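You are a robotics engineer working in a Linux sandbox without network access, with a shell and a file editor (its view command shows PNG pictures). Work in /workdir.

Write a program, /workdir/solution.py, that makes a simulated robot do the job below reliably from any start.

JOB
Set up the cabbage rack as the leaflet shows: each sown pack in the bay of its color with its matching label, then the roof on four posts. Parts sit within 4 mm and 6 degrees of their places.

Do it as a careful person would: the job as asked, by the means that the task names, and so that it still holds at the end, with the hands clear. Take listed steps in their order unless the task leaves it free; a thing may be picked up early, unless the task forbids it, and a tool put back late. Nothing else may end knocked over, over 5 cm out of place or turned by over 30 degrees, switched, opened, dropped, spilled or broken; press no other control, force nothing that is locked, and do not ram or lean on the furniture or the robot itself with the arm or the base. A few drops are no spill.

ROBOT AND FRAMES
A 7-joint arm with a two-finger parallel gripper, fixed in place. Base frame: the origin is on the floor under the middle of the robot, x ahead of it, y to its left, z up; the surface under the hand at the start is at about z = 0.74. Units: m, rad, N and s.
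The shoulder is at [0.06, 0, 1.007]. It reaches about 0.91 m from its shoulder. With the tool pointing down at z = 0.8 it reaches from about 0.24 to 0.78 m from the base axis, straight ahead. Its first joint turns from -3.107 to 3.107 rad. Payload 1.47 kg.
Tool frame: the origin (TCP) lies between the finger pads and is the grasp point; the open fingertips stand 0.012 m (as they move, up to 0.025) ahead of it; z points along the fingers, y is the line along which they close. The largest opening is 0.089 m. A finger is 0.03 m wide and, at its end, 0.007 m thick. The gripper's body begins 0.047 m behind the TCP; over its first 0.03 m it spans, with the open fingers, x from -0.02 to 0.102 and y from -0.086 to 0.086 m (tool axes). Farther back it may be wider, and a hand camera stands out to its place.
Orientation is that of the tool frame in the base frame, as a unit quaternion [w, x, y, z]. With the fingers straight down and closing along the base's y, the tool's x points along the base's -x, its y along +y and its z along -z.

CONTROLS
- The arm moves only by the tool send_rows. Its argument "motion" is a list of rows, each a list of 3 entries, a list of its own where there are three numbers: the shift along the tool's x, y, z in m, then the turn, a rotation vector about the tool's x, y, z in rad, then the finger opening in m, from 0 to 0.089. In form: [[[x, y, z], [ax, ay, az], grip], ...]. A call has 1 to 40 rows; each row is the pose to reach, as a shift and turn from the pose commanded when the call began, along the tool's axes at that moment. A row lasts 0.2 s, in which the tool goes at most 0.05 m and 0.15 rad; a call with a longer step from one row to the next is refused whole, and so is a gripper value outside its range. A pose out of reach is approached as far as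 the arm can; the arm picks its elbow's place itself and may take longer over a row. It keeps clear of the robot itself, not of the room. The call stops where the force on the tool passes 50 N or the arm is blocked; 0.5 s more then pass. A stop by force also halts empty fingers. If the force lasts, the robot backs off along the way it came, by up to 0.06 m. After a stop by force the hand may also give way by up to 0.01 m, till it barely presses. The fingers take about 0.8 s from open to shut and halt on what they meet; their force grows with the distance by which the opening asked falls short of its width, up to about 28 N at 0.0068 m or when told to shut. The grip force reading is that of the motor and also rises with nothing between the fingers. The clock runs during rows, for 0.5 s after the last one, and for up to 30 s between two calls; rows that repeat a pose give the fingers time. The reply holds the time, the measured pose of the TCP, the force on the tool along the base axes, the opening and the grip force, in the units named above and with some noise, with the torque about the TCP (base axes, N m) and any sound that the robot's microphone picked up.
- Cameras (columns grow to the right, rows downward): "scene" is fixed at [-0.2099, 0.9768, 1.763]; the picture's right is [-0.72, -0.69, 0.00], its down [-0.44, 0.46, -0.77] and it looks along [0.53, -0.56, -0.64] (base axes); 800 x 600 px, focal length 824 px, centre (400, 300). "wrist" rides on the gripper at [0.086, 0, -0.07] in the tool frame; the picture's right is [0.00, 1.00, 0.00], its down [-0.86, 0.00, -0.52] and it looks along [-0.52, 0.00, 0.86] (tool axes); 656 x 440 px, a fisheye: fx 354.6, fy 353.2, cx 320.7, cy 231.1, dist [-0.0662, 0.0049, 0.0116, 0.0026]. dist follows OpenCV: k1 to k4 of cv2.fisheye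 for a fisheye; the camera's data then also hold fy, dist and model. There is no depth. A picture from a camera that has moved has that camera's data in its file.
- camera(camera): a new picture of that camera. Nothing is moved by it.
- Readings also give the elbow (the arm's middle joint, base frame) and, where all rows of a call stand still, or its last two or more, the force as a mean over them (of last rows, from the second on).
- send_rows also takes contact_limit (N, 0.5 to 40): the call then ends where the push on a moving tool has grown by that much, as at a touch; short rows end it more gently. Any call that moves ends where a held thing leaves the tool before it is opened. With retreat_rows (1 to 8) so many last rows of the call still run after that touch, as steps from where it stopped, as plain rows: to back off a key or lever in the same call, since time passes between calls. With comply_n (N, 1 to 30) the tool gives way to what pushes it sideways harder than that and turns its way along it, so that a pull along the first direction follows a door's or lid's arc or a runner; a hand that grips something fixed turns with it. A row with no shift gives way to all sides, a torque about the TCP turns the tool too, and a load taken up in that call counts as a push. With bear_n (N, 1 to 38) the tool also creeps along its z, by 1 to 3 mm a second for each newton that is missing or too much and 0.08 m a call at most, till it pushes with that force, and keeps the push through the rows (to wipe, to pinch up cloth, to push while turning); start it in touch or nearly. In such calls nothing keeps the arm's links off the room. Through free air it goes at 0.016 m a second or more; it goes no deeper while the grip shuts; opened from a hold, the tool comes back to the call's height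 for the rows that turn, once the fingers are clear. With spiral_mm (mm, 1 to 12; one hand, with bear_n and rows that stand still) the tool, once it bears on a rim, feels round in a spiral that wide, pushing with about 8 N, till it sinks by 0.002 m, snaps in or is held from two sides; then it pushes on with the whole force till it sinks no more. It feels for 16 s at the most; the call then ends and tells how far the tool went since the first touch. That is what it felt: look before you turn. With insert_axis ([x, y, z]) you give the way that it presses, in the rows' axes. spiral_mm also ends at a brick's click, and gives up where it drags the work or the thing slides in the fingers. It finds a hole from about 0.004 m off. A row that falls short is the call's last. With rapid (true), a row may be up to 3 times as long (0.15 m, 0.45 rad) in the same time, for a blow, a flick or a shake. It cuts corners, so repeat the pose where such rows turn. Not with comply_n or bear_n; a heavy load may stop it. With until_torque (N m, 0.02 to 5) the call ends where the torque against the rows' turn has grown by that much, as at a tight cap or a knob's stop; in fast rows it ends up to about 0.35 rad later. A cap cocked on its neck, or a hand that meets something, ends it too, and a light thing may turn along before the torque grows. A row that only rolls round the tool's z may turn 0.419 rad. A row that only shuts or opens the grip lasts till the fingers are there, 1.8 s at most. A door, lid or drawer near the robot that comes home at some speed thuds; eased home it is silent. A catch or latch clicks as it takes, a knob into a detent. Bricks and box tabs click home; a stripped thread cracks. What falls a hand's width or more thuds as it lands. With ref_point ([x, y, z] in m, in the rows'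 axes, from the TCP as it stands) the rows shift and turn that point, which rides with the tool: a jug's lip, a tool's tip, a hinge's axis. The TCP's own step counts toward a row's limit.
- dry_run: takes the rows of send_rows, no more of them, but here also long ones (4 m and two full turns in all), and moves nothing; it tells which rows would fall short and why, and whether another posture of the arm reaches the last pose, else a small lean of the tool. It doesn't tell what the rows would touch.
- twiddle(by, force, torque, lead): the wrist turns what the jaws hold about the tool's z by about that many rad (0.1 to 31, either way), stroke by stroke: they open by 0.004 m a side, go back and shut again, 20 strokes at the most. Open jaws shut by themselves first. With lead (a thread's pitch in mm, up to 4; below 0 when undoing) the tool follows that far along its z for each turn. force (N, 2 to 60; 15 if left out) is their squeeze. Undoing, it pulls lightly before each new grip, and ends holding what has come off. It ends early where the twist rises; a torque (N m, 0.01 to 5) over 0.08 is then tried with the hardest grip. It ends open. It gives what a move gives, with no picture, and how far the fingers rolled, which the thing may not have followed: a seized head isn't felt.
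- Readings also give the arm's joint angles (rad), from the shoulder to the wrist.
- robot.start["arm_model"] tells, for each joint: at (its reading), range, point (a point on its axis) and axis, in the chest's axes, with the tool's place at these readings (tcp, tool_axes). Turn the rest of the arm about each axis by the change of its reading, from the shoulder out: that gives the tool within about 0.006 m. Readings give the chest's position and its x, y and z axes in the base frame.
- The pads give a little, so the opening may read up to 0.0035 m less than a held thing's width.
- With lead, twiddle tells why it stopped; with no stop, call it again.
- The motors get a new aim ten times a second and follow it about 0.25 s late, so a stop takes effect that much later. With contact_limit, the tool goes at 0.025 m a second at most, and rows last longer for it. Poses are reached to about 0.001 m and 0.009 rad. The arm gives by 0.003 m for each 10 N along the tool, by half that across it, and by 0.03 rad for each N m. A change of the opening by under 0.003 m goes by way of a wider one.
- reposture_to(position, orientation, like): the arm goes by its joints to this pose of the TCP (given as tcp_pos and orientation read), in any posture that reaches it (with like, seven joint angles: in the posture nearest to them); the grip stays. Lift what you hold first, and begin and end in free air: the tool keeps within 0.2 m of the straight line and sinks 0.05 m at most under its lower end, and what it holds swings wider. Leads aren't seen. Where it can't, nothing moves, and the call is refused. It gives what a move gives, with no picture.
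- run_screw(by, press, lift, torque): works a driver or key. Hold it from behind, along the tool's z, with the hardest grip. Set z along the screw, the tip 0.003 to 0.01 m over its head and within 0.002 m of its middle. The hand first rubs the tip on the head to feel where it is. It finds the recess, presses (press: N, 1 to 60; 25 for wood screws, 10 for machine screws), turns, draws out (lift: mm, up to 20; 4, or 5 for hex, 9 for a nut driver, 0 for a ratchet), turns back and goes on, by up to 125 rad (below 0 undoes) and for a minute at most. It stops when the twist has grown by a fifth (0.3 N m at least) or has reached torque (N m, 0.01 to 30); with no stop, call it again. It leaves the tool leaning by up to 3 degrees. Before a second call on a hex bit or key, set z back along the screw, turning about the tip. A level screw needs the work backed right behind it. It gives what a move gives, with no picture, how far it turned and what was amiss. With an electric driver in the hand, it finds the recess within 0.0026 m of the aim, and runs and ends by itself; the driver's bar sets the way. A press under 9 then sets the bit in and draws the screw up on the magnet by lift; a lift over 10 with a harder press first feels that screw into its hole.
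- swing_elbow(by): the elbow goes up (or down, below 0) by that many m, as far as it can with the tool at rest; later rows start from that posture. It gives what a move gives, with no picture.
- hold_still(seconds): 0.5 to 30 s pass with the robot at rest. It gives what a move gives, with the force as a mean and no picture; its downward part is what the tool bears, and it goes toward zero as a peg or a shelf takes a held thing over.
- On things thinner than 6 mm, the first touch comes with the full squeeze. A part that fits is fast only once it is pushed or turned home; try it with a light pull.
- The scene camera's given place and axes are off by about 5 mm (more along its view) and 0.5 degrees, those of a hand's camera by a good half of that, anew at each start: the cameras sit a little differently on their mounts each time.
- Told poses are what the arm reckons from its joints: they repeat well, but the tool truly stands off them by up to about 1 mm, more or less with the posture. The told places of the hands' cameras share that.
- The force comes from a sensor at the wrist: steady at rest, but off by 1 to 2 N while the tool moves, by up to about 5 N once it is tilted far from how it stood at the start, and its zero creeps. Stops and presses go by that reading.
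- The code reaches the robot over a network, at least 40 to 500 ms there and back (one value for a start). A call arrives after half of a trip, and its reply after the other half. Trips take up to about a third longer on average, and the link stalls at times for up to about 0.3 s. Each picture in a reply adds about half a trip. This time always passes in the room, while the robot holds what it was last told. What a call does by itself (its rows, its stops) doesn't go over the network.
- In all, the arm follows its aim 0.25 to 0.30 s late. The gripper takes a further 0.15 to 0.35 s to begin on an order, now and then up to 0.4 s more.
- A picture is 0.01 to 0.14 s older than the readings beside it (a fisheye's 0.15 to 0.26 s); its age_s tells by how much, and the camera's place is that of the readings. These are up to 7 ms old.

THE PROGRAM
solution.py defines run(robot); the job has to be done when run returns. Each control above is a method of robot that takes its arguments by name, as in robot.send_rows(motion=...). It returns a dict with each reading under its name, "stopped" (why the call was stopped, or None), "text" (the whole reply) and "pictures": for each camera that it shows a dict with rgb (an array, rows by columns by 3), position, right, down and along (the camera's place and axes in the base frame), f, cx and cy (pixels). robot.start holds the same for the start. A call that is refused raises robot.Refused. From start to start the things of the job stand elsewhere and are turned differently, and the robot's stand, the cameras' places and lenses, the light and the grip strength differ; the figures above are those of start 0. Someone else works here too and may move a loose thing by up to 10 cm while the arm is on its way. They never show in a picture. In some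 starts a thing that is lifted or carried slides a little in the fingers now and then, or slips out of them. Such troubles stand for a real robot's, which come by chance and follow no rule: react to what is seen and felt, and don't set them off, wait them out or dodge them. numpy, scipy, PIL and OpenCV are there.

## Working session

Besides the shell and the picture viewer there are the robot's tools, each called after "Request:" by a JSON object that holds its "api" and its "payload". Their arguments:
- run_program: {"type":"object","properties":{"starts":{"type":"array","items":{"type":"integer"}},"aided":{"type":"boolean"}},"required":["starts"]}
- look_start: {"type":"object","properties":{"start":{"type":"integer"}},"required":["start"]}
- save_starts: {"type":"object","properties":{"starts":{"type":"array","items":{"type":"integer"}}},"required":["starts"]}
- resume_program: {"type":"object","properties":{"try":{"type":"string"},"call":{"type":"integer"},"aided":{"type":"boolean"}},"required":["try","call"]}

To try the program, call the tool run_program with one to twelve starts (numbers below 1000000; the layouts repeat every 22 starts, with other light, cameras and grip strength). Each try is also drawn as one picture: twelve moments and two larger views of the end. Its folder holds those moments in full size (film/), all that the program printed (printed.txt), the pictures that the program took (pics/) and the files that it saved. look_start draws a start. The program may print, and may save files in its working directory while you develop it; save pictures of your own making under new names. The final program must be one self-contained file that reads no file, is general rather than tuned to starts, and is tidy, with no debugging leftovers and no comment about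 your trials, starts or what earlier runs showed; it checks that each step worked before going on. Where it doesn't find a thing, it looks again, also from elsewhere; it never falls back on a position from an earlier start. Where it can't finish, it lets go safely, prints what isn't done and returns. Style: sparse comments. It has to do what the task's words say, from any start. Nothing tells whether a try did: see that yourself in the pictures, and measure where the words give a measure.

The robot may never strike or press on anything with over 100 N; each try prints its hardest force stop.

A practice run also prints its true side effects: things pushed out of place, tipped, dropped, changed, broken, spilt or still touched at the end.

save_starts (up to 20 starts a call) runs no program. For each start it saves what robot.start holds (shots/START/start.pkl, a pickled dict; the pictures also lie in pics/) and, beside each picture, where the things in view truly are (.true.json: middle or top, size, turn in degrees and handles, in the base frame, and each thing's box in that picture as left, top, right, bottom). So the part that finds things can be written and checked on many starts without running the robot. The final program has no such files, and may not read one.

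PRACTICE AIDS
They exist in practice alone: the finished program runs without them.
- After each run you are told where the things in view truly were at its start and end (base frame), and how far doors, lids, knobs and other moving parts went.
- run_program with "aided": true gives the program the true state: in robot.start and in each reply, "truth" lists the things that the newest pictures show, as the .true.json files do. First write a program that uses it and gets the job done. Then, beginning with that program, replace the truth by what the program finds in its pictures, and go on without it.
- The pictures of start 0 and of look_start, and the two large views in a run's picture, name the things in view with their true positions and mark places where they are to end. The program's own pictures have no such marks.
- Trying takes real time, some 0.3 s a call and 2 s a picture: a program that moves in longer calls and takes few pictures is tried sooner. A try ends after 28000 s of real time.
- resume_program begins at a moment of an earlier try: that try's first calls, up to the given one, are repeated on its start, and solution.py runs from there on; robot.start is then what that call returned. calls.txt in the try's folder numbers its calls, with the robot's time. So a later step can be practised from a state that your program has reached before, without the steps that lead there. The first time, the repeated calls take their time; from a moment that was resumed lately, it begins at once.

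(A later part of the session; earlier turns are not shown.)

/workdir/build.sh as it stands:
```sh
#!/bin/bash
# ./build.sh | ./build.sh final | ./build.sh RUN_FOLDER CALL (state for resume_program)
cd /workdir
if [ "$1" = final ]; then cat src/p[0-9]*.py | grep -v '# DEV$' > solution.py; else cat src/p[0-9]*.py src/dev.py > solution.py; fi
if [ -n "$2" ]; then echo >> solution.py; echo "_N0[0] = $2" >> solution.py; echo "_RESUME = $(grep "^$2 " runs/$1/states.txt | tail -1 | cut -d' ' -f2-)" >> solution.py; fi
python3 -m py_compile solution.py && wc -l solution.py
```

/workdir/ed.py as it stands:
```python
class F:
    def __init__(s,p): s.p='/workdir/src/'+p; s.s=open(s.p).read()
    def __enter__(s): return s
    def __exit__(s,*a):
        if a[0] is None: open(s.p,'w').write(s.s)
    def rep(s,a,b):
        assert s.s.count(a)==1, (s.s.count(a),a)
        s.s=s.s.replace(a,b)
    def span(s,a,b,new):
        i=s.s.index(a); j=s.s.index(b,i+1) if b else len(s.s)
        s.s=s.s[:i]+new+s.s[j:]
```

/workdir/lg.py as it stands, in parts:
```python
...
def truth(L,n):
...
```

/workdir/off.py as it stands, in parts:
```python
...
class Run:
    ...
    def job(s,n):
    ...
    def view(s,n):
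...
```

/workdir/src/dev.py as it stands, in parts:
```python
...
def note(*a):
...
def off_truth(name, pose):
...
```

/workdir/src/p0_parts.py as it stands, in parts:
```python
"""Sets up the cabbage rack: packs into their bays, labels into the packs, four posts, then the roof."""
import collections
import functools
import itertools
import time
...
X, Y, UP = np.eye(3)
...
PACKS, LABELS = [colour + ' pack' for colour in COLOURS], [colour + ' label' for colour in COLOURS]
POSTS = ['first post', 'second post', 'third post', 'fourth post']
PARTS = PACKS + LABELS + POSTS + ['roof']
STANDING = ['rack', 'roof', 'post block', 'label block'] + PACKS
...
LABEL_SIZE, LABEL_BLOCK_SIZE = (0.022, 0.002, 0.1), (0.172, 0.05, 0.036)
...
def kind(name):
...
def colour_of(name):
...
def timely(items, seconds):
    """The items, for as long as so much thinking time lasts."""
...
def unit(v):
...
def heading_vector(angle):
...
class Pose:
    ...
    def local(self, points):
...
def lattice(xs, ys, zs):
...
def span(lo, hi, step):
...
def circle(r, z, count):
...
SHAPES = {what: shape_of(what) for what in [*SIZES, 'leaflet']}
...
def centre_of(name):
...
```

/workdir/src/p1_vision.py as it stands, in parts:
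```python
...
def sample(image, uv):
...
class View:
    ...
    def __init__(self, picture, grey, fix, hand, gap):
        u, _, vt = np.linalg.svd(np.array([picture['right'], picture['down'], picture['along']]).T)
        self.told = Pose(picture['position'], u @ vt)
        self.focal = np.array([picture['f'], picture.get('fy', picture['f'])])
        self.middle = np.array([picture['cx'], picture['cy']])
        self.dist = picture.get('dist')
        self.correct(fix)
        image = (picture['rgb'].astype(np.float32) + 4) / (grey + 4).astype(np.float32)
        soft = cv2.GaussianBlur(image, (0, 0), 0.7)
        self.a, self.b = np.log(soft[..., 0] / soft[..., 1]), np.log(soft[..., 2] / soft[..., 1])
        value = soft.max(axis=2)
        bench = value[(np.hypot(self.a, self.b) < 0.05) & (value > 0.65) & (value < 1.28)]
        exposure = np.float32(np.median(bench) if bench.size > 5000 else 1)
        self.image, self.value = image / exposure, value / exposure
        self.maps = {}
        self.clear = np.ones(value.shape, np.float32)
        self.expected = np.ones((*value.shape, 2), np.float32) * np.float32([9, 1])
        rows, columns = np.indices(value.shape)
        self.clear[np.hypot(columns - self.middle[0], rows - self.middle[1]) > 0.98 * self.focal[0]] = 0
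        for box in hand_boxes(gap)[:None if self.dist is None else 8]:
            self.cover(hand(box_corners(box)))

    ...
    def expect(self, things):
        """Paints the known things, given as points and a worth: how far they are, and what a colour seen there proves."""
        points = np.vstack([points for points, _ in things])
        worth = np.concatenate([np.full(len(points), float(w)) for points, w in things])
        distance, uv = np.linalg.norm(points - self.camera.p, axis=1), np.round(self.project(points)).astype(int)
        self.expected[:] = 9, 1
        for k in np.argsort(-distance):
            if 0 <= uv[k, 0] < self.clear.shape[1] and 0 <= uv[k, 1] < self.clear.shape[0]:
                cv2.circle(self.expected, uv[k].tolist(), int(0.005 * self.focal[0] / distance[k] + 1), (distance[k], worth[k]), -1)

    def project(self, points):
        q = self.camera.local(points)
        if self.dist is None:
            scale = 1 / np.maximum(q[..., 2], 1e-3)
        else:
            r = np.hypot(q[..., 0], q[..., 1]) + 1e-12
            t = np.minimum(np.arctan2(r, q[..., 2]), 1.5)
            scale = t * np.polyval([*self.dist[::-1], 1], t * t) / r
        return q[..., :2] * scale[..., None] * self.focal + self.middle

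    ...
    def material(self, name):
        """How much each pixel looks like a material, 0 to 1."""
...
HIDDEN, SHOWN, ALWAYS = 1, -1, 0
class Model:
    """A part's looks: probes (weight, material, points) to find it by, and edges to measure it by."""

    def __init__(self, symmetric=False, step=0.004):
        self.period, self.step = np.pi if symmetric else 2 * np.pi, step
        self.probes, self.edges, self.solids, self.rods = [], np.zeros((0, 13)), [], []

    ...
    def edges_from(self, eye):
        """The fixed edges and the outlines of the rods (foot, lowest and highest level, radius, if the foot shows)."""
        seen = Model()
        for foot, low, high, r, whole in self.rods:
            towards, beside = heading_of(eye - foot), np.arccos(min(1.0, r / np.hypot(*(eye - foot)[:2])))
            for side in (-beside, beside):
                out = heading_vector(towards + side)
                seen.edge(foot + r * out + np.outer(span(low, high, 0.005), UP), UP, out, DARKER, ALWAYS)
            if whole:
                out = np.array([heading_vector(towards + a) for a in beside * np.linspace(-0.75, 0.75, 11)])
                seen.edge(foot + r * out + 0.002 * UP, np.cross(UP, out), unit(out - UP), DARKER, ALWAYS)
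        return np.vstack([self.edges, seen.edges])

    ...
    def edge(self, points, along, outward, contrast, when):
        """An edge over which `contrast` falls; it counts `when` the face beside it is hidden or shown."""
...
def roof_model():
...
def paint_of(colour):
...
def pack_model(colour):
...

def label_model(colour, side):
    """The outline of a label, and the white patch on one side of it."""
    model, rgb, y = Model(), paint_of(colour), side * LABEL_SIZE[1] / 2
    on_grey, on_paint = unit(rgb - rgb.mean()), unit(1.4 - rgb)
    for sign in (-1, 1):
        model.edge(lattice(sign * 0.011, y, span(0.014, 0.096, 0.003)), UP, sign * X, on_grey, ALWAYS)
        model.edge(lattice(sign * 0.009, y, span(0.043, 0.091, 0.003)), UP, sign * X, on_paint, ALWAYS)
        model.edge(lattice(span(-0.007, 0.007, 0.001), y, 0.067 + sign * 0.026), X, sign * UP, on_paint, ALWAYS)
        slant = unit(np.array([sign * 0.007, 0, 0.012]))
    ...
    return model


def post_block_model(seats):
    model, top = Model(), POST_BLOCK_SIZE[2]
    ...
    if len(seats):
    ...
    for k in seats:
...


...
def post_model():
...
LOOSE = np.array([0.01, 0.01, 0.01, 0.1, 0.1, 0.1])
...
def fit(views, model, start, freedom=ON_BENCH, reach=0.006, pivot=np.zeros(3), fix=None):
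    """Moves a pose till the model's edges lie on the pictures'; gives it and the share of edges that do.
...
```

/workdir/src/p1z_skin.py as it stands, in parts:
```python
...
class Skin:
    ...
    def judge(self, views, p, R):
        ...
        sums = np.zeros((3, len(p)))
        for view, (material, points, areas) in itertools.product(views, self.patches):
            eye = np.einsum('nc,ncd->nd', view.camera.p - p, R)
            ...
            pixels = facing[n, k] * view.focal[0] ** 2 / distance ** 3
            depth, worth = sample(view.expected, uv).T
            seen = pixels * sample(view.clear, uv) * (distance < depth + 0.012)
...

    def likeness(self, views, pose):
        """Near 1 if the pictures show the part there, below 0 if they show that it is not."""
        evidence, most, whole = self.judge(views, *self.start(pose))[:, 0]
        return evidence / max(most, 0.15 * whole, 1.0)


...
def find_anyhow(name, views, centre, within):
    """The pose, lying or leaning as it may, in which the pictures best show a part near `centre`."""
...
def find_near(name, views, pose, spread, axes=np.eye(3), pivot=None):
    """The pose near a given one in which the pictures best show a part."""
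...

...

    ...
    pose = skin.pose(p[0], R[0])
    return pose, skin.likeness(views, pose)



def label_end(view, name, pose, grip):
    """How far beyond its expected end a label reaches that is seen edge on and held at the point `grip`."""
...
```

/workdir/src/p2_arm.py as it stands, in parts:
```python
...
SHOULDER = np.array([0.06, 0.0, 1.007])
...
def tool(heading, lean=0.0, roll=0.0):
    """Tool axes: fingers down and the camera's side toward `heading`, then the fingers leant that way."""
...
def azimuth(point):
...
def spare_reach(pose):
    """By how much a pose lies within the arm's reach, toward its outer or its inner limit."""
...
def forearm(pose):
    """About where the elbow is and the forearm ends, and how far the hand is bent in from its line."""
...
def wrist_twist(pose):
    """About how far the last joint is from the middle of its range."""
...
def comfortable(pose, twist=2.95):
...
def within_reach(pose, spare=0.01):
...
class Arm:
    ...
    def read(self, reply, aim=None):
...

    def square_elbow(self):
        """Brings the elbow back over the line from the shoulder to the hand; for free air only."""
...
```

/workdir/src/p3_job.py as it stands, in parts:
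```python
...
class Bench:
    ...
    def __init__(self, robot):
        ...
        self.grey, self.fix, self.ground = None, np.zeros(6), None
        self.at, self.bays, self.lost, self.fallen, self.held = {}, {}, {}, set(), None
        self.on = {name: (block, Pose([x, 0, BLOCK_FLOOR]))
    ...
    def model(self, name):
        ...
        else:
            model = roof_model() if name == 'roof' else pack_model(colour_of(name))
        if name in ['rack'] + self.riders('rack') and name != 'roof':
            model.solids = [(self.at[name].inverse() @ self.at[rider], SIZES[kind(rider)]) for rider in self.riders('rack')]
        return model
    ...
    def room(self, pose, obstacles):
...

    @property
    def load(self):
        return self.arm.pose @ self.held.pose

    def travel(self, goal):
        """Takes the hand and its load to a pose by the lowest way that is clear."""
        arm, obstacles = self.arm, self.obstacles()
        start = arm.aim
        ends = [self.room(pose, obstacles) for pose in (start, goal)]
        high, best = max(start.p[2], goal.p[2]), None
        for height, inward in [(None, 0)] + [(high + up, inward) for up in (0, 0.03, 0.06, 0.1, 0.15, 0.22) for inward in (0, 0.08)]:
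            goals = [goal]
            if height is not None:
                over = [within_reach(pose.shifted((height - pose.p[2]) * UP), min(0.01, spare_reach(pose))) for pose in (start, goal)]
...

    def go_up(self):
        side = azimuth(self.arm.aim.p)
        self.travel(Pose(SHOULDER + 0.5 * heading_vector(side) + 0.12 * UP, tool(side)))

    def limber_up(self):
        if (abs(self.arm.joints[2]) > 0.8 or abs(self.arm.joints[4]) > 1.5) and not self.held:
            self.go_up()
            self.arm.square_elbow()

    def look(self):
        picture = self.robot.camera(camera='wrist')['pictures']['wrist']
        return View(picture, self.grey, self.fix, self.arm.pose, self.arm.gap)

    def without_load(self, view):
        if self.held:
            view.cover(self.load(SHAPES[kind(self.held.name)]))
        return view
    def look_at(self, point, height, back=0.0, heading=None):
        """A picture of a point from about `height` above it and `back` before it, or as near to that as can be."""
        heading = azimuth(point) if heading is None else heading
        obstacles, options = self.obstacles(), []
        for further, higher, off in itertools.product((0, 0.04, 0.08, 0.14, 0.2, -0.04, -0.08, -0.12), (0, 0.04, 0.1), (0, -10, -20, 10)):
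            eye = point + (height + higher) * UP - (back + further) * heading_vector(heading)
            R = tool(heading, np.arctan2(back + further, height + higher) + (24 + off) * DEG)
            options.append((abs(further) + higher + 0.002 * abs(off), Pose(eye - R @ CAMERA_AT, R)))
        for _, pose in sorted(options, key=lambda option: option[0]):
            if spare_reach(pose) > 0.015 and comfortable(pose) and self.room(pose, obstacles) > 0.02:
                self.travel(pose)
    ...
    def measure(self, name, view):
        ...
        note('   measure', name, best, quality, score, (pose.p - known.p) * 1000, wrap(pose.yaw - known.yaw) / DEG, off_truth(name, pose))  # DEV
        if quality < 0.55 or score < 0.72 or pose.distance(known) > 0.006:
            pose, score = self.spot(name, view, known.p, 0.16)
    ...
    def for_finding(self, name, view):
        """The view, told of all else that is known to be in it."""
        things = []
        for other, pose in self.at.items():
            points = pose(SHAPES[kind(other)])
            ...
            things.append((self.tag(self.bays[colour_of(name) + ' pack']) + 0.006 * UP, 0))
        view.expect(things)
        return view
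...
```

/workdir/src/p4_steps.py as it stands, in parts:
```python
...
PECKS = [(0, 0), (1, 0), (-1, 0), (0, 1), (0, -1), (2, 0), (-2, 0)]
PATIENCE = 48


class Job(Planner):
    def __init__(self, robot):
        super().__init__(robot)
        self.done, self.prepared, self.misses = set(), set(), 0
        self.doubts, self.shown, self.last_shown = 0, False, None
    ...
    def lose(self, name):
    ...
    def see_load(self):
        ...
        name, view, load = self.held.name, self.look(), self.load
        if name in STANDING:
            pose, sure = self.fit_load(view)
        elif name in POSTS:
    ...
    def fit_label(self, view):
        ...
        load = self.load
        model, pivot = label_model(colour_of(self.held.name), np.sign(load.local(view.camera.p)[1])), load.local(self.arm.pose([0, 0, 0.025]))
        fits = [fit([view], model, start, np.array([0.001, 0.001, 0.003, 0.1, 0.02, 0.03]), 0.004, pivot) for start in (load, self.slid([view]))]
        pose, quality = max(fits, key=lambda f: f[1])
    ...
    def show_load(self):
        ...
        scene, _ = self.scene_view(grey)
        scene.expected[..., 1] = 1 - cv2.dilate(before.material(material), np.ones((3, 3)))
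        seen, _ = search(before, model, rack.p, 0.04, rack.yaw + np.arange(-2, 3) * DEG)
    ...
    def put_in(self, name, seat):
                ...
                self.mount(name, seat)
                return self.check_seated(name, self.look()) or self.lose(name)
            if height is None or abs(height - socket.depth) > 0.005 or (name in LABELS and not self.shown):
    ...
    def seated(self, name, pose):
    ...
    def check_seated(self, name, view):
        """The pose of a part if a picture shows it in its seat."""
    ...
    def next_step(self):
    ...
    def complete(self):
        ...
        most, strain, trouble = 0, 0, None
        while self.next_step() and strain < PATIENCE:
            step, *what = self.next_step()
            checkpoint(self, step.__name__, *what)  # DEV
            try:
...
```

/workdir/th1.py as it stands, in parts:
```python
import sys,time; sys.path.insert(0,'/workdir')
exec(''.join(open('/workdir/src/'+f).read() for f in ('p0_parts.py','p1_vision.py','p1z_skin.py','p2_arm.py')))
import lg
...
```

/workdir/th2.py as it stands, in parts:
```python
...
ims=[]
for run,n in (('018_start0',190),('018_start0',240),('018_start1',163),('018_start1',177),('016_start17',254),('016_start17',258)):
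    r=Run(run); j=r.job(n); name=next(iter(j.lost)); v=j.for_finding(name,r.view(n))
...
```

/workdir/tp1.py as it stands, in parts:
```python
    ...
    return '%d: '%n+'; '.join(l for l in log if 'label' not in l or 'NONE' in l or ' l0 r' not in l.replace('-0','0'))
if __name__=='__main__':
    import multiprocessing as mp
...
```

View /workdir/tmp/a.png

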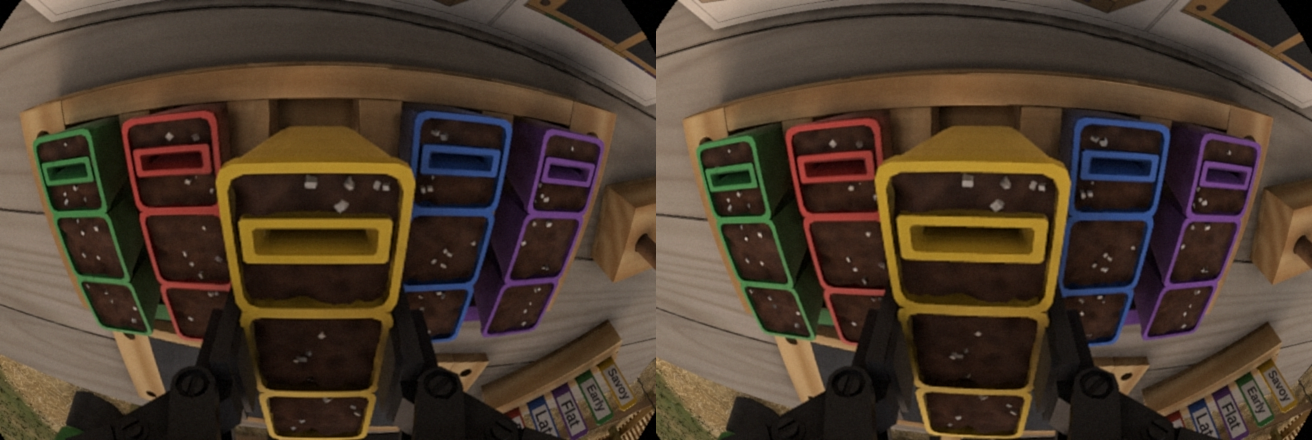

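```bash
cd /workdir
cat > e1.py <<'E'
from ed import F
with F('p1_vision.py') as f:
    f.rep("np.ones((*value.shape, 2), np.float32) * np.float32([9, 1])","np.ones((*value.shape, 3), np.float32) * np.float32([9, 1, 1])")
    f.span('        """Paints the known things','    def project','''        """Paints the known things: how far they are, and what it proves to see there each of a sought part's two materials."""
        points = np.vstack([points for points, _ in things])
        worth = np.vstack([np.tile(w, (len(points), 1)) for points, w in things]).tolist()
        distance, uv = np.linalg.norm(points - self.camera.p, axis=1), np.round(self.project(points)).astype(int)
        self.expected[:] = 9, 1, 1
        for k in np.argsort(-distance):
            if 0 <= uv[k, 0] < self.clear.shape[1] and 0 <= uv[k, 1] < self.clear.shape[0]:
                cv2.circle(self.expected, uv[k].tolist(), int(0.006 * self.focal[0] / distance[k] + 1), (distance[k], *worth[k]), -1)

''')
    f.rep('''    def __init__(self, symmetric=False, step=0.004):
        self.period, self.step = np.pi if symmetric else 2 * np.pi, step
''','''    def __init__(self, symmetric=False, step=0.004, thickness=0.0):
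        self.period, self.step, self.thickness = np.pi if symmetric else 2 * np.pi, step, thickness
''')
    f.rep('''        """The fixed edges and the outlines of the rods (foot, lowest and highest level, radius, if the foot shows)."""
        seen = Model()
''','''        """The edges, on the near side of a flat part, and the outlines of the rods (foot, levels, radius, if the foot shows)."""
        seen = Model()
        seen.edges = self.edges + np.sign(eye[1]) * self.thickness / 2 * np.eye(13)[1]
''')
    f.rep("        return np.vstack([self.edges, seen.edges])","        return seen.edges")
    f.span('def label_model','def post_block_model','''def label_model(colour):
    """The outline of a label and of its white patch."""
    model, rgb = Model(thickness=LABEL_SIZE[1]), paint_of(colour)
    on_grey, on_paint = unit(rgb - rgb.mean()), unit(1.4 - rgb)
    for sign in (-1, 1):
        model.edge(lattice(sign * 0.011, 0, span(0.014, 0.096, 0.003)), UP, sign * X, on_grey, ALWAYS)
        model.edge(lattice(sign * 0.009, 0, span(0.043, 0.091, 0.003)), UP, sign * X, on_paint, ALWAYS)
        model.edge(lattice(span(-0.007, 0.007, 0.001), 0, 0.067 + sign * 0.026), X, sign * UP, on_paint, ALWAYS)
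        slant = unit(np.array([sign * 0.007, 0, 0.012]))
        model.edge(sign * 0.004 * X + np.outer(span(0.002, 0.012, 0.001), slant), slant, sign * np.cross(Y, slant), on_grey, ALWAYS)
    return model


''')
with F('p1z_skin.py') as f:
    f.rep("for view, (material, points, areas) in itertools.product(views, self.patches):","for view, (rank, (material, points, areas)) in itertools.product(views, enumerate(self.patches, 1)):")
    f.rep("depth, worth = sample(view.expected, uv).T","depth, worth = sample(view.expected, uv).T[[0, rank]]")
    f.rep("return evidence / max(most, 0.15 * whole, 1.0)","return evidence / max(most, 0.35 * whole, 1.0)")
    f.rep("    return pose, skin.likeness(views, pose)\n\n\n\n","    return pose, skin.likeness(views, pose)\n\n\n")
    f.s+='\n\n'
with F('p3_job.py') as f:
    f.rep('''        else:
            model = roof_model() if name == 'roof' else pack_model(colour_of(name))
''','''        elif name in PACKS + LABELS:
            model = (pack_model if name in PACKS else label_model)(colour_of(name))
        else:
            model = roof_model() if name == 'roof' else post_model()
''')
    f.rep("if quality < 0.55 or score < 0.72 or pose.distance(known) > 0.006:","if quality < 0.52 or score < (0.72 if name in PACKS else 0.55) or pose.distance(known) > 0.006:")
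    f.span('''        things = []
        for other, pose in self.at.items():''','''        view.expect(things)''','''        tags = self.at['rack'](lattice(span(-0.145, 0.145, 0.005), (-0.078, -0.07, -0.062), (0.028, 0.036, 0.044)))
        things = [(tags, (0, 0))]
        for other, pose in self.at.items():
            alike = np.array([colour_of(other) == colour_of(name) or {other, name} <= set(POSTS), kind(other) == kind(name)])
            if other != name:
                things.append((pose(SHAPES[kind(other)]), 0.6 * ~alike * (other != 'leaflet')))
''')
    f.rep("if spare_reach(pose) > 0.015 and comfortable(pose) and self.room(pose, obstacles) > 0.02:","if spare_reach(pose) > 0.015 and comfortable(pose) and forearm(pose)[2] > 0.25 and self.room(pose, obstacles) > 0.02:")
    f.rep("(0, 0.04, 0.08, 0.14, 0.2, -0.04, -0.08, -0.12), (0, 0.04, 0.1), (0, -10, -20, 10))","span(-0.24, 0.28, 0.04), (0, 0.04, 0.1, -0.04, 0.16), (0, -10, -20, 10))")
    f.rep("options.append((abs(further) + higher + 0.002 * abs(off)","options.append((abs(further) + max(higher, -2 * higher) + 0.002 * abs(off)")
    f.span('    def go_up(self):','    def look(self):','''    def go_up(self):
        """Takes the hand up into free air; there a wrist or an elbow that has wound up is set right."""
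        arm, side = self.arm, azimuth(self.arm.aim.p)
        high = Pose(SHOULDER + 0.5 * heading_vector(side) + 0.13 * UP, tool(side))
        if arm.wound_up:
            with contextlib.suppress(Setback):
                self.travel(within_reach(Pose(high.p, arm.aim.R)))
            if arm.pose.p[2] > 1.05:
                return arm.reposture(high)
        self.travel(high)

    def limber_up(self):
        if self.arm.wound_up and (self.misses or not self.held):
            self.go_up()

''')
    f.rep("        heading = azimuth(point) if heading is None else heading\n","        heading = azimuth(point) if heading is None else heading\n        self.limber_up()\n")
    f.rep("self.at, self.bays, self.lost, self.fallen, self.held = {}, {}, {}, set(), None","self.at, self.bays, self.lost, self.fallen = {}, {}, {}, set()\n        self.held, self.misses = None, 0")
with F('p0_parts.py') as f:
    f.rep("import collections\n","import collections\nimport contextlib\n")
with F('p2_arm.py') as f:
    f.span('    def square_elbow(self):',None,'''    @property
    def wound_up(self):
        return abs(self.joints[2]) > 0.8 or abs(self.joints[4]) > 1.5

    def reposture(self, pose):
        """Goes to a pose with the elbow up and the wrist straight; for free air only."""
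        x, y, z, w = Rotation.from_matrix(pose.R).as_quat()
        like = [float(azimuth(pose.p)), 0.0, 0.0, 1.7, 0.0, 1.4, float(-wrist_twist(pose))]
        self.read(self.robot.reposture_to(position=pose.p.tolist(), orientation=[w, x, y, z], like=like))
        note('   reposture', self.joints)  # DEV


''')
with F('p4_steps.py') as f:
    f.rep("self.done, self.prepared, self.misses = set(), set(), 0","self.done, self.prepared = set(), set()")
    f.rep('''        model, pivot = label_model(colour_of(self.held.name), np.sign(load.local(view.camera.p)[1])), load.local(self.arm.pose([0, 0, 0.025]))
''','''        model, pivot = self.model(self.held.name), load.local(self.arm.pose([0, 0, 0.025]))
''')
    f.rep("scene.expected[..., 1] = 1 - cv2.dilate(before.material(material), np.ones((3, 3)))","scene.expected[..., 1] = 1 - cv2.dilate(before.material(material), np.ones((3, 3)))")
    f.rep("                return self.check_seated(name, self.look()) or self.lose(name)","                return self.verify(name, [] if name in LABELS else [self.look()])")
    f.span('''        if name in STANDING:
            pose, quality = fit([view], self.model(name), self.at[name], LOOSE / 3''','''        note('   seated\'''','''        if name in POSTS:
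            pose, quality = find_near(name, [self.for_finding(name, view)], self.at[name], np.array([0.0015] * 3 + [0.03] * 3))
        else:
            pose, quality = fit([view], self.model(name), self.at[name], LOOSE / 3, 0.005, (1 + (name in STANDING)) * centre_of(name))
''')
    f.rep("        return pose if sure and self.seated(name, pose) else None\n",'''        return pose if quality > (0.3 if name in POSTS else 0.5) and self.seated(name, pose) else None

    def verify(self, name, views):
        """Makes sure that a part is in its seat, by the given pictures or by new ones from behind and from the front."""
        point, heading = self.at[name](1.4 * centre_of(name)), self.at['rack'].yaw + np.pi / 2
        closer = (self.look_at(point, 0.3 if name == 'roof' else 0.19, back, heading) for back in (-0.11, 0.11))
        if not any(self.check_seated(name, view) for view in itertools.chain(views, closer)):
            self.lose(name)
''')
    f.rep('''        for name in PARTS[:-1]:
            if not any(self.check_seated(name, view) for view in views[::1 if name in PACKS else -1]):
                self.lose(name)
''','''        for name in PARTS[:-1]:
            self.verify(name, views[::1 if name in PACKS else -1])
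''')
E
python3 e1.py && ./build.sh && cat > th3.py <<'E'
from off import *
# hunts on recorded triples: run, name, calls
def test(rn,name,calls,drop=True):
    R=Run(rn); j=R.job(calls[-1]); j.held=None
    T=lg.truth(R.L,calls[-1])
    # put into the job's knowledge what is truly seated, except the sought part
    for l in LABELS:
        seat=j.seat(l)[1]
        if l!=name and np.linalg.norm(seat([0,0,.05])-T[l.replace(' ',' stake ')][0]['centre'])<.008: j.at[l]=seat
    j.at.pop(name,None)
    vs=[j.for_finding(name,R.view(n)) for n in calls]
    c=np.mean([v.camera.p for v in vs],axis=0)
    if len(calls)==3: c=c-.02*heading_vector(azimuth(c))
    pose,l=find_anyhow(name,vs,c,.12 if len(calls)>1 else .3)
    print(rn,name,calls,'%.2f'%l,np.round(pose(centre_of(name)),3),off_truth(name,pose))
if __name__=='__main__':
  for rn in ['018_start0','018_start1','018_start17','018_start12']:
    R=Run(rn); cams=[n for n,c in enumerate(R.L,1) if c[0]=='camera' and c[1]['camera']=='wrist']
    N=[int(l.split()[0]) for l in open(f'runs/{rn}/notes.txt') if ' hunted ' in l]
    for k,n in enumerate(N[:8:2]):
        calls=[c for c in cams if c<=n][-3:]
        T=lg.truth(R.L,n); j=R.job(n)
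        far=[l for l in LABELS if np.linalg.norm(j.at['rack'].p[:2]-T[l.replace(' ',' stake ')][0]['centre'][:2])>.2]
        if far: test(rn,far[k%len(far)],calls)
  test('016_start17',[l for l in open('runs/016_start17/notes.txt') if l.startswith('260 ') and 'hunted' in l][0].split('hunted ')[1].split()[0]+' label',[256,258,260])
E
timeout 550 python3 th3.py
```

```text
1997 solution.py
018_start0 green label [150, 152, 154] 0.00 [0.549 0.058 0.74 ] T[146.9 301.8 -56.5 y-77.3 t0]!tilt90
018_start0 red label [168, 170, 172] 0.00 [0.524 0.114 0.764] T[75.6 274.2 -32.3 y-1.9 t0]!tilt62
018_start0 yellow label [192, 194, 196] 0.00 [0.561 0.04  0.75 ] T[173.6 313.1 -46.1 y64.7 t2]!tilt78
018_start0 purple label [212, 214, 216] 0.00 [ 0.543 -0.032  0.751] T[127.4 183.0 -44.7 y83.7 t2]!tilt76
018_start1 green label [159, 161, 163] 0.00 [0.822 0.249 0.74 ] T[372.1 383.6 -55.8 y-50.8 t2]!tilt90
018_start1 yellow label [175, 177, 179] 0.00 [0.678 0.178 0.754] T[211.1 339.9 -41.9 y57.2 t2]!tilt106
018_start1 purple label [214, 216, 218] 0.00 [0.554 0.165 0.755] T[122.6 273.9 -41.2 y66.3 t0]!tilt106
018_start1 yellow label [250, 252, 254] 0.00 [0.67  0.056 0.74 ] T[203.1 217.6 -56.5 y82.8 t2]!tilt90
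018_start17 green label [153, 155, 157] 0.00 [0.685 0.242 0.764] T[106.4 405.2 -31.7 y49.6 t2]!tilt61
018_start17 yellow label [169, 171, 173] 0.01 [0.631 0.18  0.771] T[54.3 375.0 -25.0 y29.2 t1]!tilt119
018_start17 purple label [206, 208, 210] 0.00 [0.678 0.11  0.757] T[101.5 240.6 -39.0 y34.9 t2]!tilt70
018_start17 green label [222, 224, 226] 0.00 [0.643 0.171 0.753] T[66.0 334.5 -43.2 y-8.3 t1]!tilt76
018_start12 green label [137, 139, 141] 0.00 [0.548 0.149 0.753] T[152.9 408.5 -43.5 y78.5 t0]!tilt75
018_start12 yellow label [153, 155, 157] 0.01 [0.558 0.08  0.771] T[162.9 372.4 -25.2 y54.7 t0]!tilt118
018_start12 blue label [171, 173, 175] 0.00 [0.556 0.09  0.756] T[160.7 285.7 -40.5 y-54.2 t2]!tilt108
018_start12 green label [211, 213, 215] 0.00 [0.554 0.055 0.748] T[158.8 314.5 -48.4 y89.5 t0]!tilt81
016_start17 red label [256, 258, 260] 0.72 [0.656 0.236 0.81 ] T[-0.9 0.6 0.8 y-0.4 t90]
```

```bash
cd /workdir && cat > e1.py <<'E'
from ed import F
with F('p4_steps.py') as f:
    f.rep('''        while self.next_step() and strain < PATIENCE:
            step, *what = self.next_step()
''','''        for _ in timely(range(MOST_STEPS), MOST_THINKING):
            if not self.next_step() or strain >= PATIENCE:
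                break
            step, *what = self.next_step()
''')
    f.rep("PATIENCE = 48\n","PATIENCE, MOST_STEPS, MOST_THINKING = 48, 160, 1500\n")
E
python3 e1.py && ./build.sh
```

```text
1999 solution.py
```

Request:
{"api": "run_program", "payload": {"starts": [0,2,9,12,15,19], "aided": true}}

```text
start 0: the program ran to its end; ended at 681 s after 346 calls; force stops 0; side effects: cr post is still touched; picture: runs/019_start0/film.png
truly, at the start (base frame, m): rack base middle [0.547, 0.089, 0.76], turned -95.0 degrees; green cell pack middle [0.6, 0.431, 0.769], turned 80.0 degrees; green stake label middle [0.403, -0.245, 0.796], turned -119.0 degrees; red cell pack middle [0.388, 0.521, 0.769], turned 84.0 degrees; red stake label middle [0.45, -0.161, 0.796], turned -119.0 degrees; yellow cell pack middle [0.659, 0.564, 0.769], turned 53.0 degrees; yellow stake label middle [0.387, -0.273, 0.796], turned -119.0 degrees; blue cell pack middle [0.582, 0.323, 0.769], turned -81.0 degrees; blue stake label middle [0.432, -0.187, 0.796], turned -119.0 degrees; purple cell pack middle [0.427, 0.364, 0.769], turned 177.0 degrees; purple stake label middle [0.416, -0.215, 0.796], turned -119.0 degrees; roof post middle [0.624, -0.166, 0.849], turned -68.0 degrees; roof post middle [0.642, -0.21, 0.849], turned -68.0 degrees; roof post middle [0.66, -0.255, 0.849], turned -68.0 degrees; roof post middle [0.678, -0.299, 0.849], turned -68.0 degrees; rack roof middle [0.347, 0.103, 0.757], turned -90.0 degrees
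truly, at the end (base frame, m): rack base middle [0.547, 0.089, 0.76], turned -95.0 degrees; green cell pack middle [0.56, 0.204, 0.779], turned -95.0 degrees; green stake label middle [0.603, 0.201, 0.822], turned -96.0 degrees; red cell pack middle [0.554, 0.146, 0.779], turned -95.0 degrees; red stake label middle [0.597, 0.145, 0.822], turned -95.0 degrees; yellow cell pack middle [0.549, 0.088, 0.779], turned -95.0 degrees; yellow stake label middle [0.59, 0.085, 0.822], turned -95.0 degrees; blue cell pack middle [0.542, 0.029, 0.779], turned -95.0 degrees; blue stake label middle [0.585, 0.024, 0.822], turned -95.0 degrees; purple cell pack middle [0.537, -0.028, 0.779], turned -96.0 degrees; purple stake label middle [0.579, -0.033, 0.822], turned -96.0 degrees; roof post middle [0.613, 0.24, 0.853], turned -21.0 degrees; roof post middle [0.584, -0.071, 0.853], turned -50.0 degrees; roof post middle [0.442, 0.32, 0.868], turned -10.0 degrees; roof post middle [0.678, -0.299, 0.849], turned -68.0 degrees; rack roof middle [0.347, 0.103, 0.757], turned -90.0 degrees
Not done: third post, fourth post, roof (the arm was stopped on its way).

start 2: the program ran to its end; ended at 669 s after 343 calls; force stops 0; side effects: none; picture: runs/019_start2/film.png
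truly, at the start (base frame, m): rack base middle [0.638, 0.131, 0.76], turned -94.0 degrees; green cell pack middle [0.805, 0.398, 0.769], turned 13.0 degrees; green stake label middle [0.422, -0.201, 0.796], turned -83.0 degrees; red cell pack middle [0.568, 0.493, 0.769], turned 18.0 degrees; red stake label middle [0.41, -0.105, 0.796], turned -83.0 degrees; yellow cell pack middle [0.702, 0.536, 0.769], turned -102.0 degrees; yellow stake label middle [0.426, -0.232, 0.796], turned -83.0 degrees; blue cell pack middle [0.629, 0.363, 0.769], turned -91.0 degrees; blue stake label middle [0.411, -0.138, 0.796], turned -83.0 degrees; purple cell pack middle [0.409, 0.531, 0.769], turned 21.0 degrees; purple stake label middle [0.416, -0.169, 0.796], turned -83.0 degrees; roof post middle [0.582, -0.141, 0.849], turned -59.0 degrees; roof post middle [0.607, -0.182, 0.849], turned -59.0 degrees; roof post middle [0.632, -0.223, 0.849], turned -59.0 degrees; roof post middle [0.656, -0.264, 0.849], turned -59.0 degrees; rack roof middle [0.403, 0.152, 0.757], turned -88.0 degrees
truly, at the end (base frame, m): rack base middle [0.638, 0.131, 0.76], turned -94.0 degrees; green cell pack middle [0.647, 0.247, 0.779], turned -94.0 degrees; green stake label middle [0.691, 0.244, 0.822], turned 86.0 degrees; red cell pack middle [0.644, 0.188, 0.779], turned -94.0 degrees; red stake label middle [0.687, 0.185, 0.822], turned -94.0 degrees; yellow cell pack middle [0.64, 0.132, 0.779], turned -94.0 degrees; yellow stake label middle [0.685, 0.13, 0.822], turned -94.0 degrees; blue cell pack middle [0.634, 0.074, 0.779], turned -93.0 degrees; blue stake label middle [0.677, 0.071, 0.822], turned -93.0 degrees; purple cell pack middle [0.631, 0.015, 0.779], turned -95.0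 degrees; purple stake label middle [0.674, 0.011, 0.822], turned -94.0 degrees; roof post middle [0.702, 0.282, 0.853], turned -19.0 degrees; roof post middle [0.678, -0.029, 0.853], turned -50.0 degrees; roof post middle [0.598, 0.291, 0.853], turned -19.0 degrees; roof post middle [0.574, -0.02, 0.853], turned -37.0 degrees; rack roof middle [0.403, 0.15, 0.757], turned -87.0 degrees
Not done: roof (the roof cannot be got at).

start 9: the program ran to its end; ended at 1024 s after 514 calls; force stops 0; side effects: none; picture: runs/019_start9/film.png
truly, at the start (base frame, m): rack base middle [0.545, 0.163, 0.76], turned -93.0 degrees; green cell pack middle [0.476, 0.465, 0.769], turned -87.0 degrees; green stake label middle [0.324, -0.164, 0.796], turned -87.0 degrees; red cell pack middle [0.396, 0.398, 0.769], turned -87.0 degrees; red stake label middle [0.319, -0.068, 0.796], turned -87.0 degrees; yellow cell pack middle [0.57, 0.582, 0.769], turned 110.0 degrees; yellow stake label middle [0.325, -0.196, 0.796], turned -87.0 degrees; blue cell pack middle [0.603, 0.401, 0.769], turned -88.0 degrees; blue stake label middle [0.318, -0.1, 0.796], turned -87.0 degrees; purple cell pack middle [0.383, 0.61, 0.769], turned -13.0 degrees; purple stake label middle [0.319, -0.132, 0.796], turned -87.0 degrees; roof post middle [0.649, -0.116, 0.849], turned -118.0 degrees; roof post middle [0.627, -0.159, 0.849], turned -118.0 degrees; roof post middle [0.604, -0.201, 0.849], turned -118.0 degrees; roof post middle [0.582, -0.244, 0.849], turned -118.0 degrees; rack roof middle [0.362, 0.168, 0.757], turned -86.0 degrees
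truly, at the end (base frame, m): rack base middle [0.545, 0.163, 0.76], turned -93.0 degrees; green cell pack middle [0.554, 0.279, 0.779], turned -93.0 degrees; green stake label middle [0.597, 0.275, 0.822], turned 87.0 degrees; red cell pack middle [0.55, 0.222, 0.779], turned -93.0 degrees; red stake label middle [0.594, 0.22, 0.822], turned 87.0 degrees; yellow cell pack middle [0.546, 0.161, 0.779], turned -93.0 degrees; yellow stake label middle [0.59, 0.158, 0.822], turned -93.0 degrees; blue cell pack middle [0.544, 0.106, 0.779], turned -93.0 degrees; blue stake label middle [0.587, 0.103, 0.822], turned -93.0 degrees; purple cell pack middle [0.538, 0.045, 0.779], turned -93.0 degrees; purple stake label middle [0.58, 0.039, 0.822], turned -93.0 degrees; roof post middle [0.484, 0.01, 0.853], turned -108.0 degrees; roof post middle [0.503, 0.321, 0.853], turned -79.0 degrees; roof post middle [0.588, 0.004, 0.853], turned -109.0 degrees; roof post middle [0.607, 0.315, 0.853], turned -93.0 degrees; rack roof middle [0.362, 0.168, 0.757], turned -86.0 degrees
CRASH _Late('out of time')

start 12: the program ran to its end; ended at 956 s after 504 calls; force stops 0; side effects: none; picture: runs/019_start12/film.png
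truly, at the start (base frame, m): rack base middle [0.538, 0.074, 0.76], turned -95.0 degrees; green cell pack middle [0.62, 0.44, 0.769], turned -93.0 degrees; green stake label middle [0.397, -0.26, 0.796], turned -91.0 degrees; red cell pack middle [0.412, 0.604, 0.769], turned 62.0 degrees; red stake label middle [0.398, -0.164, 0.796], turned -91.0 degrees; yellow cell pack middle [0.326, 0.39, 0.769], turned 11.0 degrees; yellow stake label middle [0.396, -0.292, 0.796], turned -91.0 degrees; blue cell pack middle [0.594, 0.343, 0.769], turned -70.0 degrees; blue stake label middle [0.395, -0.196, 0.796], turned -91.0 degrees; purple cell pack middle [0.471, 0.433, 0.769], turned -10.0 degrees; purple stake label middle [0.395, -0.227, 0.796], turned -91.0 degrees; roof post middle [0.712, -0.159, 0.849], turned -106.0 degrees; roof post middle [0.699, -0.205, 0.849], turned -106.0 degrees; roof post middle [0.686, -0.252, 0.849], turned -106.0 degrees; roof post middle [0.672, -0.298, 0.849], turned -106.0 degrees; rack roof middle [0.35, 0.062, 0.757], turned -91.0 degrees
truly, at the end (base frame, m): rack base middle [0.538, 0.074, 0.76], turned -95.0 degrees; green cell pack middle [0.547, 0.19, 0.779], turned -96.0 degrees; green stake label middle [0.59, 0.185, 0.822], turned 84.0 degrees; red cell pack middle [0.542, 0.131, 0.779], turned -96.0 degrees; red stake label middle [0.586, 0.126, 0.822], turned -95.0 degrees; yellow cell pack middle [0.538, 0.074, 0.779], turned -94.0 degrees; yellow stake label middle [0.58, 0.071, 0.822], turned -94.0 degrees; blue cell pack middle [0.532, 0.016, 0.779], turned -95.0 degrees; blue stake label middle [0.577, 0.012, 0.822], turned -95.0 degrees; purple cell pack middle [0.529, -0.042, 0.779], turned -95.0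 degrees; purple stake label middle [0.572, -0.044, 0.822], turned -95.0 degrees; roof post middle [0.576, -0.086, 0.853], turned -94.0 degrees; roof post middle [0.602, 0.225, 0.853], turned 10.0 degrees; roof post middle [0.498, 0.234, 0.853], turned -35.0 degrees; roof post middle [0.472, -0.077, 0.853], turned -95.0 degrees; rack roof middle [0.35, 0.062, 0.757], turned -91.0 degrees
Not done: fourth post, roof (the fourth post is not to be found).

start 15: the program ran to its end; ended at 976 s after 513 calls; force stops 0; side effects: none; picture: runs/019_start15/film.png
truly, at the start (base frame, m): rack base middle [0.437, 0.401, 0.76], turned -46.0 degrees; green cell pack middle [0.254, 0.587, 0.769], turned -62.0 degrees; green stake label middle [0.568, 0.069, 0.796], turned -68.0 degrees; red cell pack middle [0.13, 0.424, 0.769], turned 120.0 degrees; red stake label middle [0.531, 0.158, 0.796], turned -68.0 degrees; yellow cell pack middle [0.091, 0.619, 0.769], turned -13.0 degrees; yellow stake label middle [0.58, 0.04, 0.796], turned -68.0 degrees; blue cell pack middle [0.139, 0.8, 0.769], turned -68.0 degrees; blue stake label middle [0.541, 0.128, 0.796], turned -68.0 degrees; purple cell pack middle [0.044, 0.505, 0.769], turned -125.0 degrees; purple stake label middle [0.553, 0.098, 0.796], turned -68.0 degrees; roof post middle [0.617, 0.198, 0.849], turned -41.0 degrees; roof post middle [0.654, 0.166, 0.849], turned -41.0 degrees; roof post middle [0.69, 0.135, 0.849], turned -41.0 degrees; roof post middle [0.727, 0.104, 0.849], turned -41.0 degrees; rack roof middle [0.309, 0.273, 0.757], turned -51.0 degrees
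truly, at the end (base frame, m): rack base middle [0.437, 0.401, 0.76], turned -46.0 degrees; green cell pack middle [0.358, 0.486, 0.779], turned -45.0 degrees; green stake label middle [0.388, 0.517, 0.822], turned -46.0 degrees; red cell pack middle [0.396, 0.444, 0.779], turned -45.0 degrees; red stake label middle [0.427, 0.475, 0.822], turned -46.0 degrees; yellow cell pack middle [0.437, 0.401, 0.779], turned -46.0 degrees; yellow stake label middle [0.469, 0.432, 0.822], turned -47.0 degrees; blue cell pack middle [0.48, 0.36, 0.779], turned -46.0 degrees; blue stake label middle [0.512, 0.39, 0.822], turned -46.0 degrees; purple cell pack middle [0.52, 0.318, 0.779], turned -46.0 degrees; purple stake label middle [0.552, 0.348, 0.822], turned -46.0 degrees; roof post middle [0.366, 0.549, 0.853], turned -1.0 degrees; roof post middle [0.583, 0.325, 0.853], turned -31.0 degrees; roof post middle [0.291, 0.477, 0.853], turned 0.0 degrees; roof post middle [0.508, 0.253, 0.853], turned -16.0 degrees; rack roof middle [0.309, 0.273, 0.757], turned -51.0 degrees
Not done: fourth post, roof (the fourth post is not to be found).

start 19: the program ran to its end; ended at 804 s after 338 calls; force stops 0; side effects: none; picture: runs/019_start19/film.png
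truly, at the start (base frame, m): rack base middle [0.612, 0.099, 0.76], turned -90.0 degrees; green cell pack middle [0.61, 0.408, 0.769], turned -97.0 degrees; green stake label middle [0.493, -0.27, 0.796], turned -91.0 degrees; red cell pack middle [0.452, 0.329, 0.769], turned 74.0 degrees; red stake label middle [0.494, -0.174, 0.796], turned -91.0 degrees; yellow cell pack middle [0.593, 0.54, 0.769], turned 114.0 degrees; yellow stake label middle [0.492, -0.302, 0.796], turned -91.0 degrees; blue cell pack middle [0.597, 0.342, 0.769], turned 91.0 degrees; blue stake label middle [0.491, -0.206, 0.796], turned -91.0 degrees; purple cell pack middle [0.414, 0.505, 0.769], turned 11.0 degrees; purple stake label middle [0.491, -0.238, 0.796], turned -91.0 degrees; roof post middle [0.619, -0.201, 0.849], turned -104.0 degrees; roof post middle [0.607, -0.247, 0.849], turned -104.0 degrees; roof post middle [0.596, -0.294, 0.849], turned -104.0 degrees; roof post middle [0.584, -0.34, 0.849], turned -104.0 degrees; rack roof middle [0.431, 0.087, 0.757], turned -94.0 degrees
truly, at the end (base frame, m): rack base middle [0.612, 0.099, 0.76], turned -90.0 degrees; green cell pack middle [0.613, 0.214, 0.779], turned -90.0 degrees; green stake label middle [0.657, 0.212, 0.822], turned 90.0 degrees; red cell pack middle [0.613, 0.157, 0.779], turned -91.0 degrees; yellow cell pack middle [0.611, 0.099, 0.779], turned -89.0 degrees; blue cell pack middle [0.612, 0.04, 0.779], turned -90.0 degrees; purple cell pack middle [0.612, -0.017, 0.779], turned -90.0 degrees; roof post middle [0.664, 0.255, 0.853], turned -45.0 degrees; roof post middle [0.663, -0.057, 0.853], turned -75.0 degrees; roof post middle [0.56, 0.255, 0.853], turned -30.0 degrees; roof post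 middle [0.559, -0.057, 0.853], turned -76.0 degrees; rack roof middle [0.613, 0.098, 0.952], turned -90.0 degrees; leaflet middle [0.828, 0.184, 0.873], turned -95.0 degrees
The cabbage rack is set up.
```

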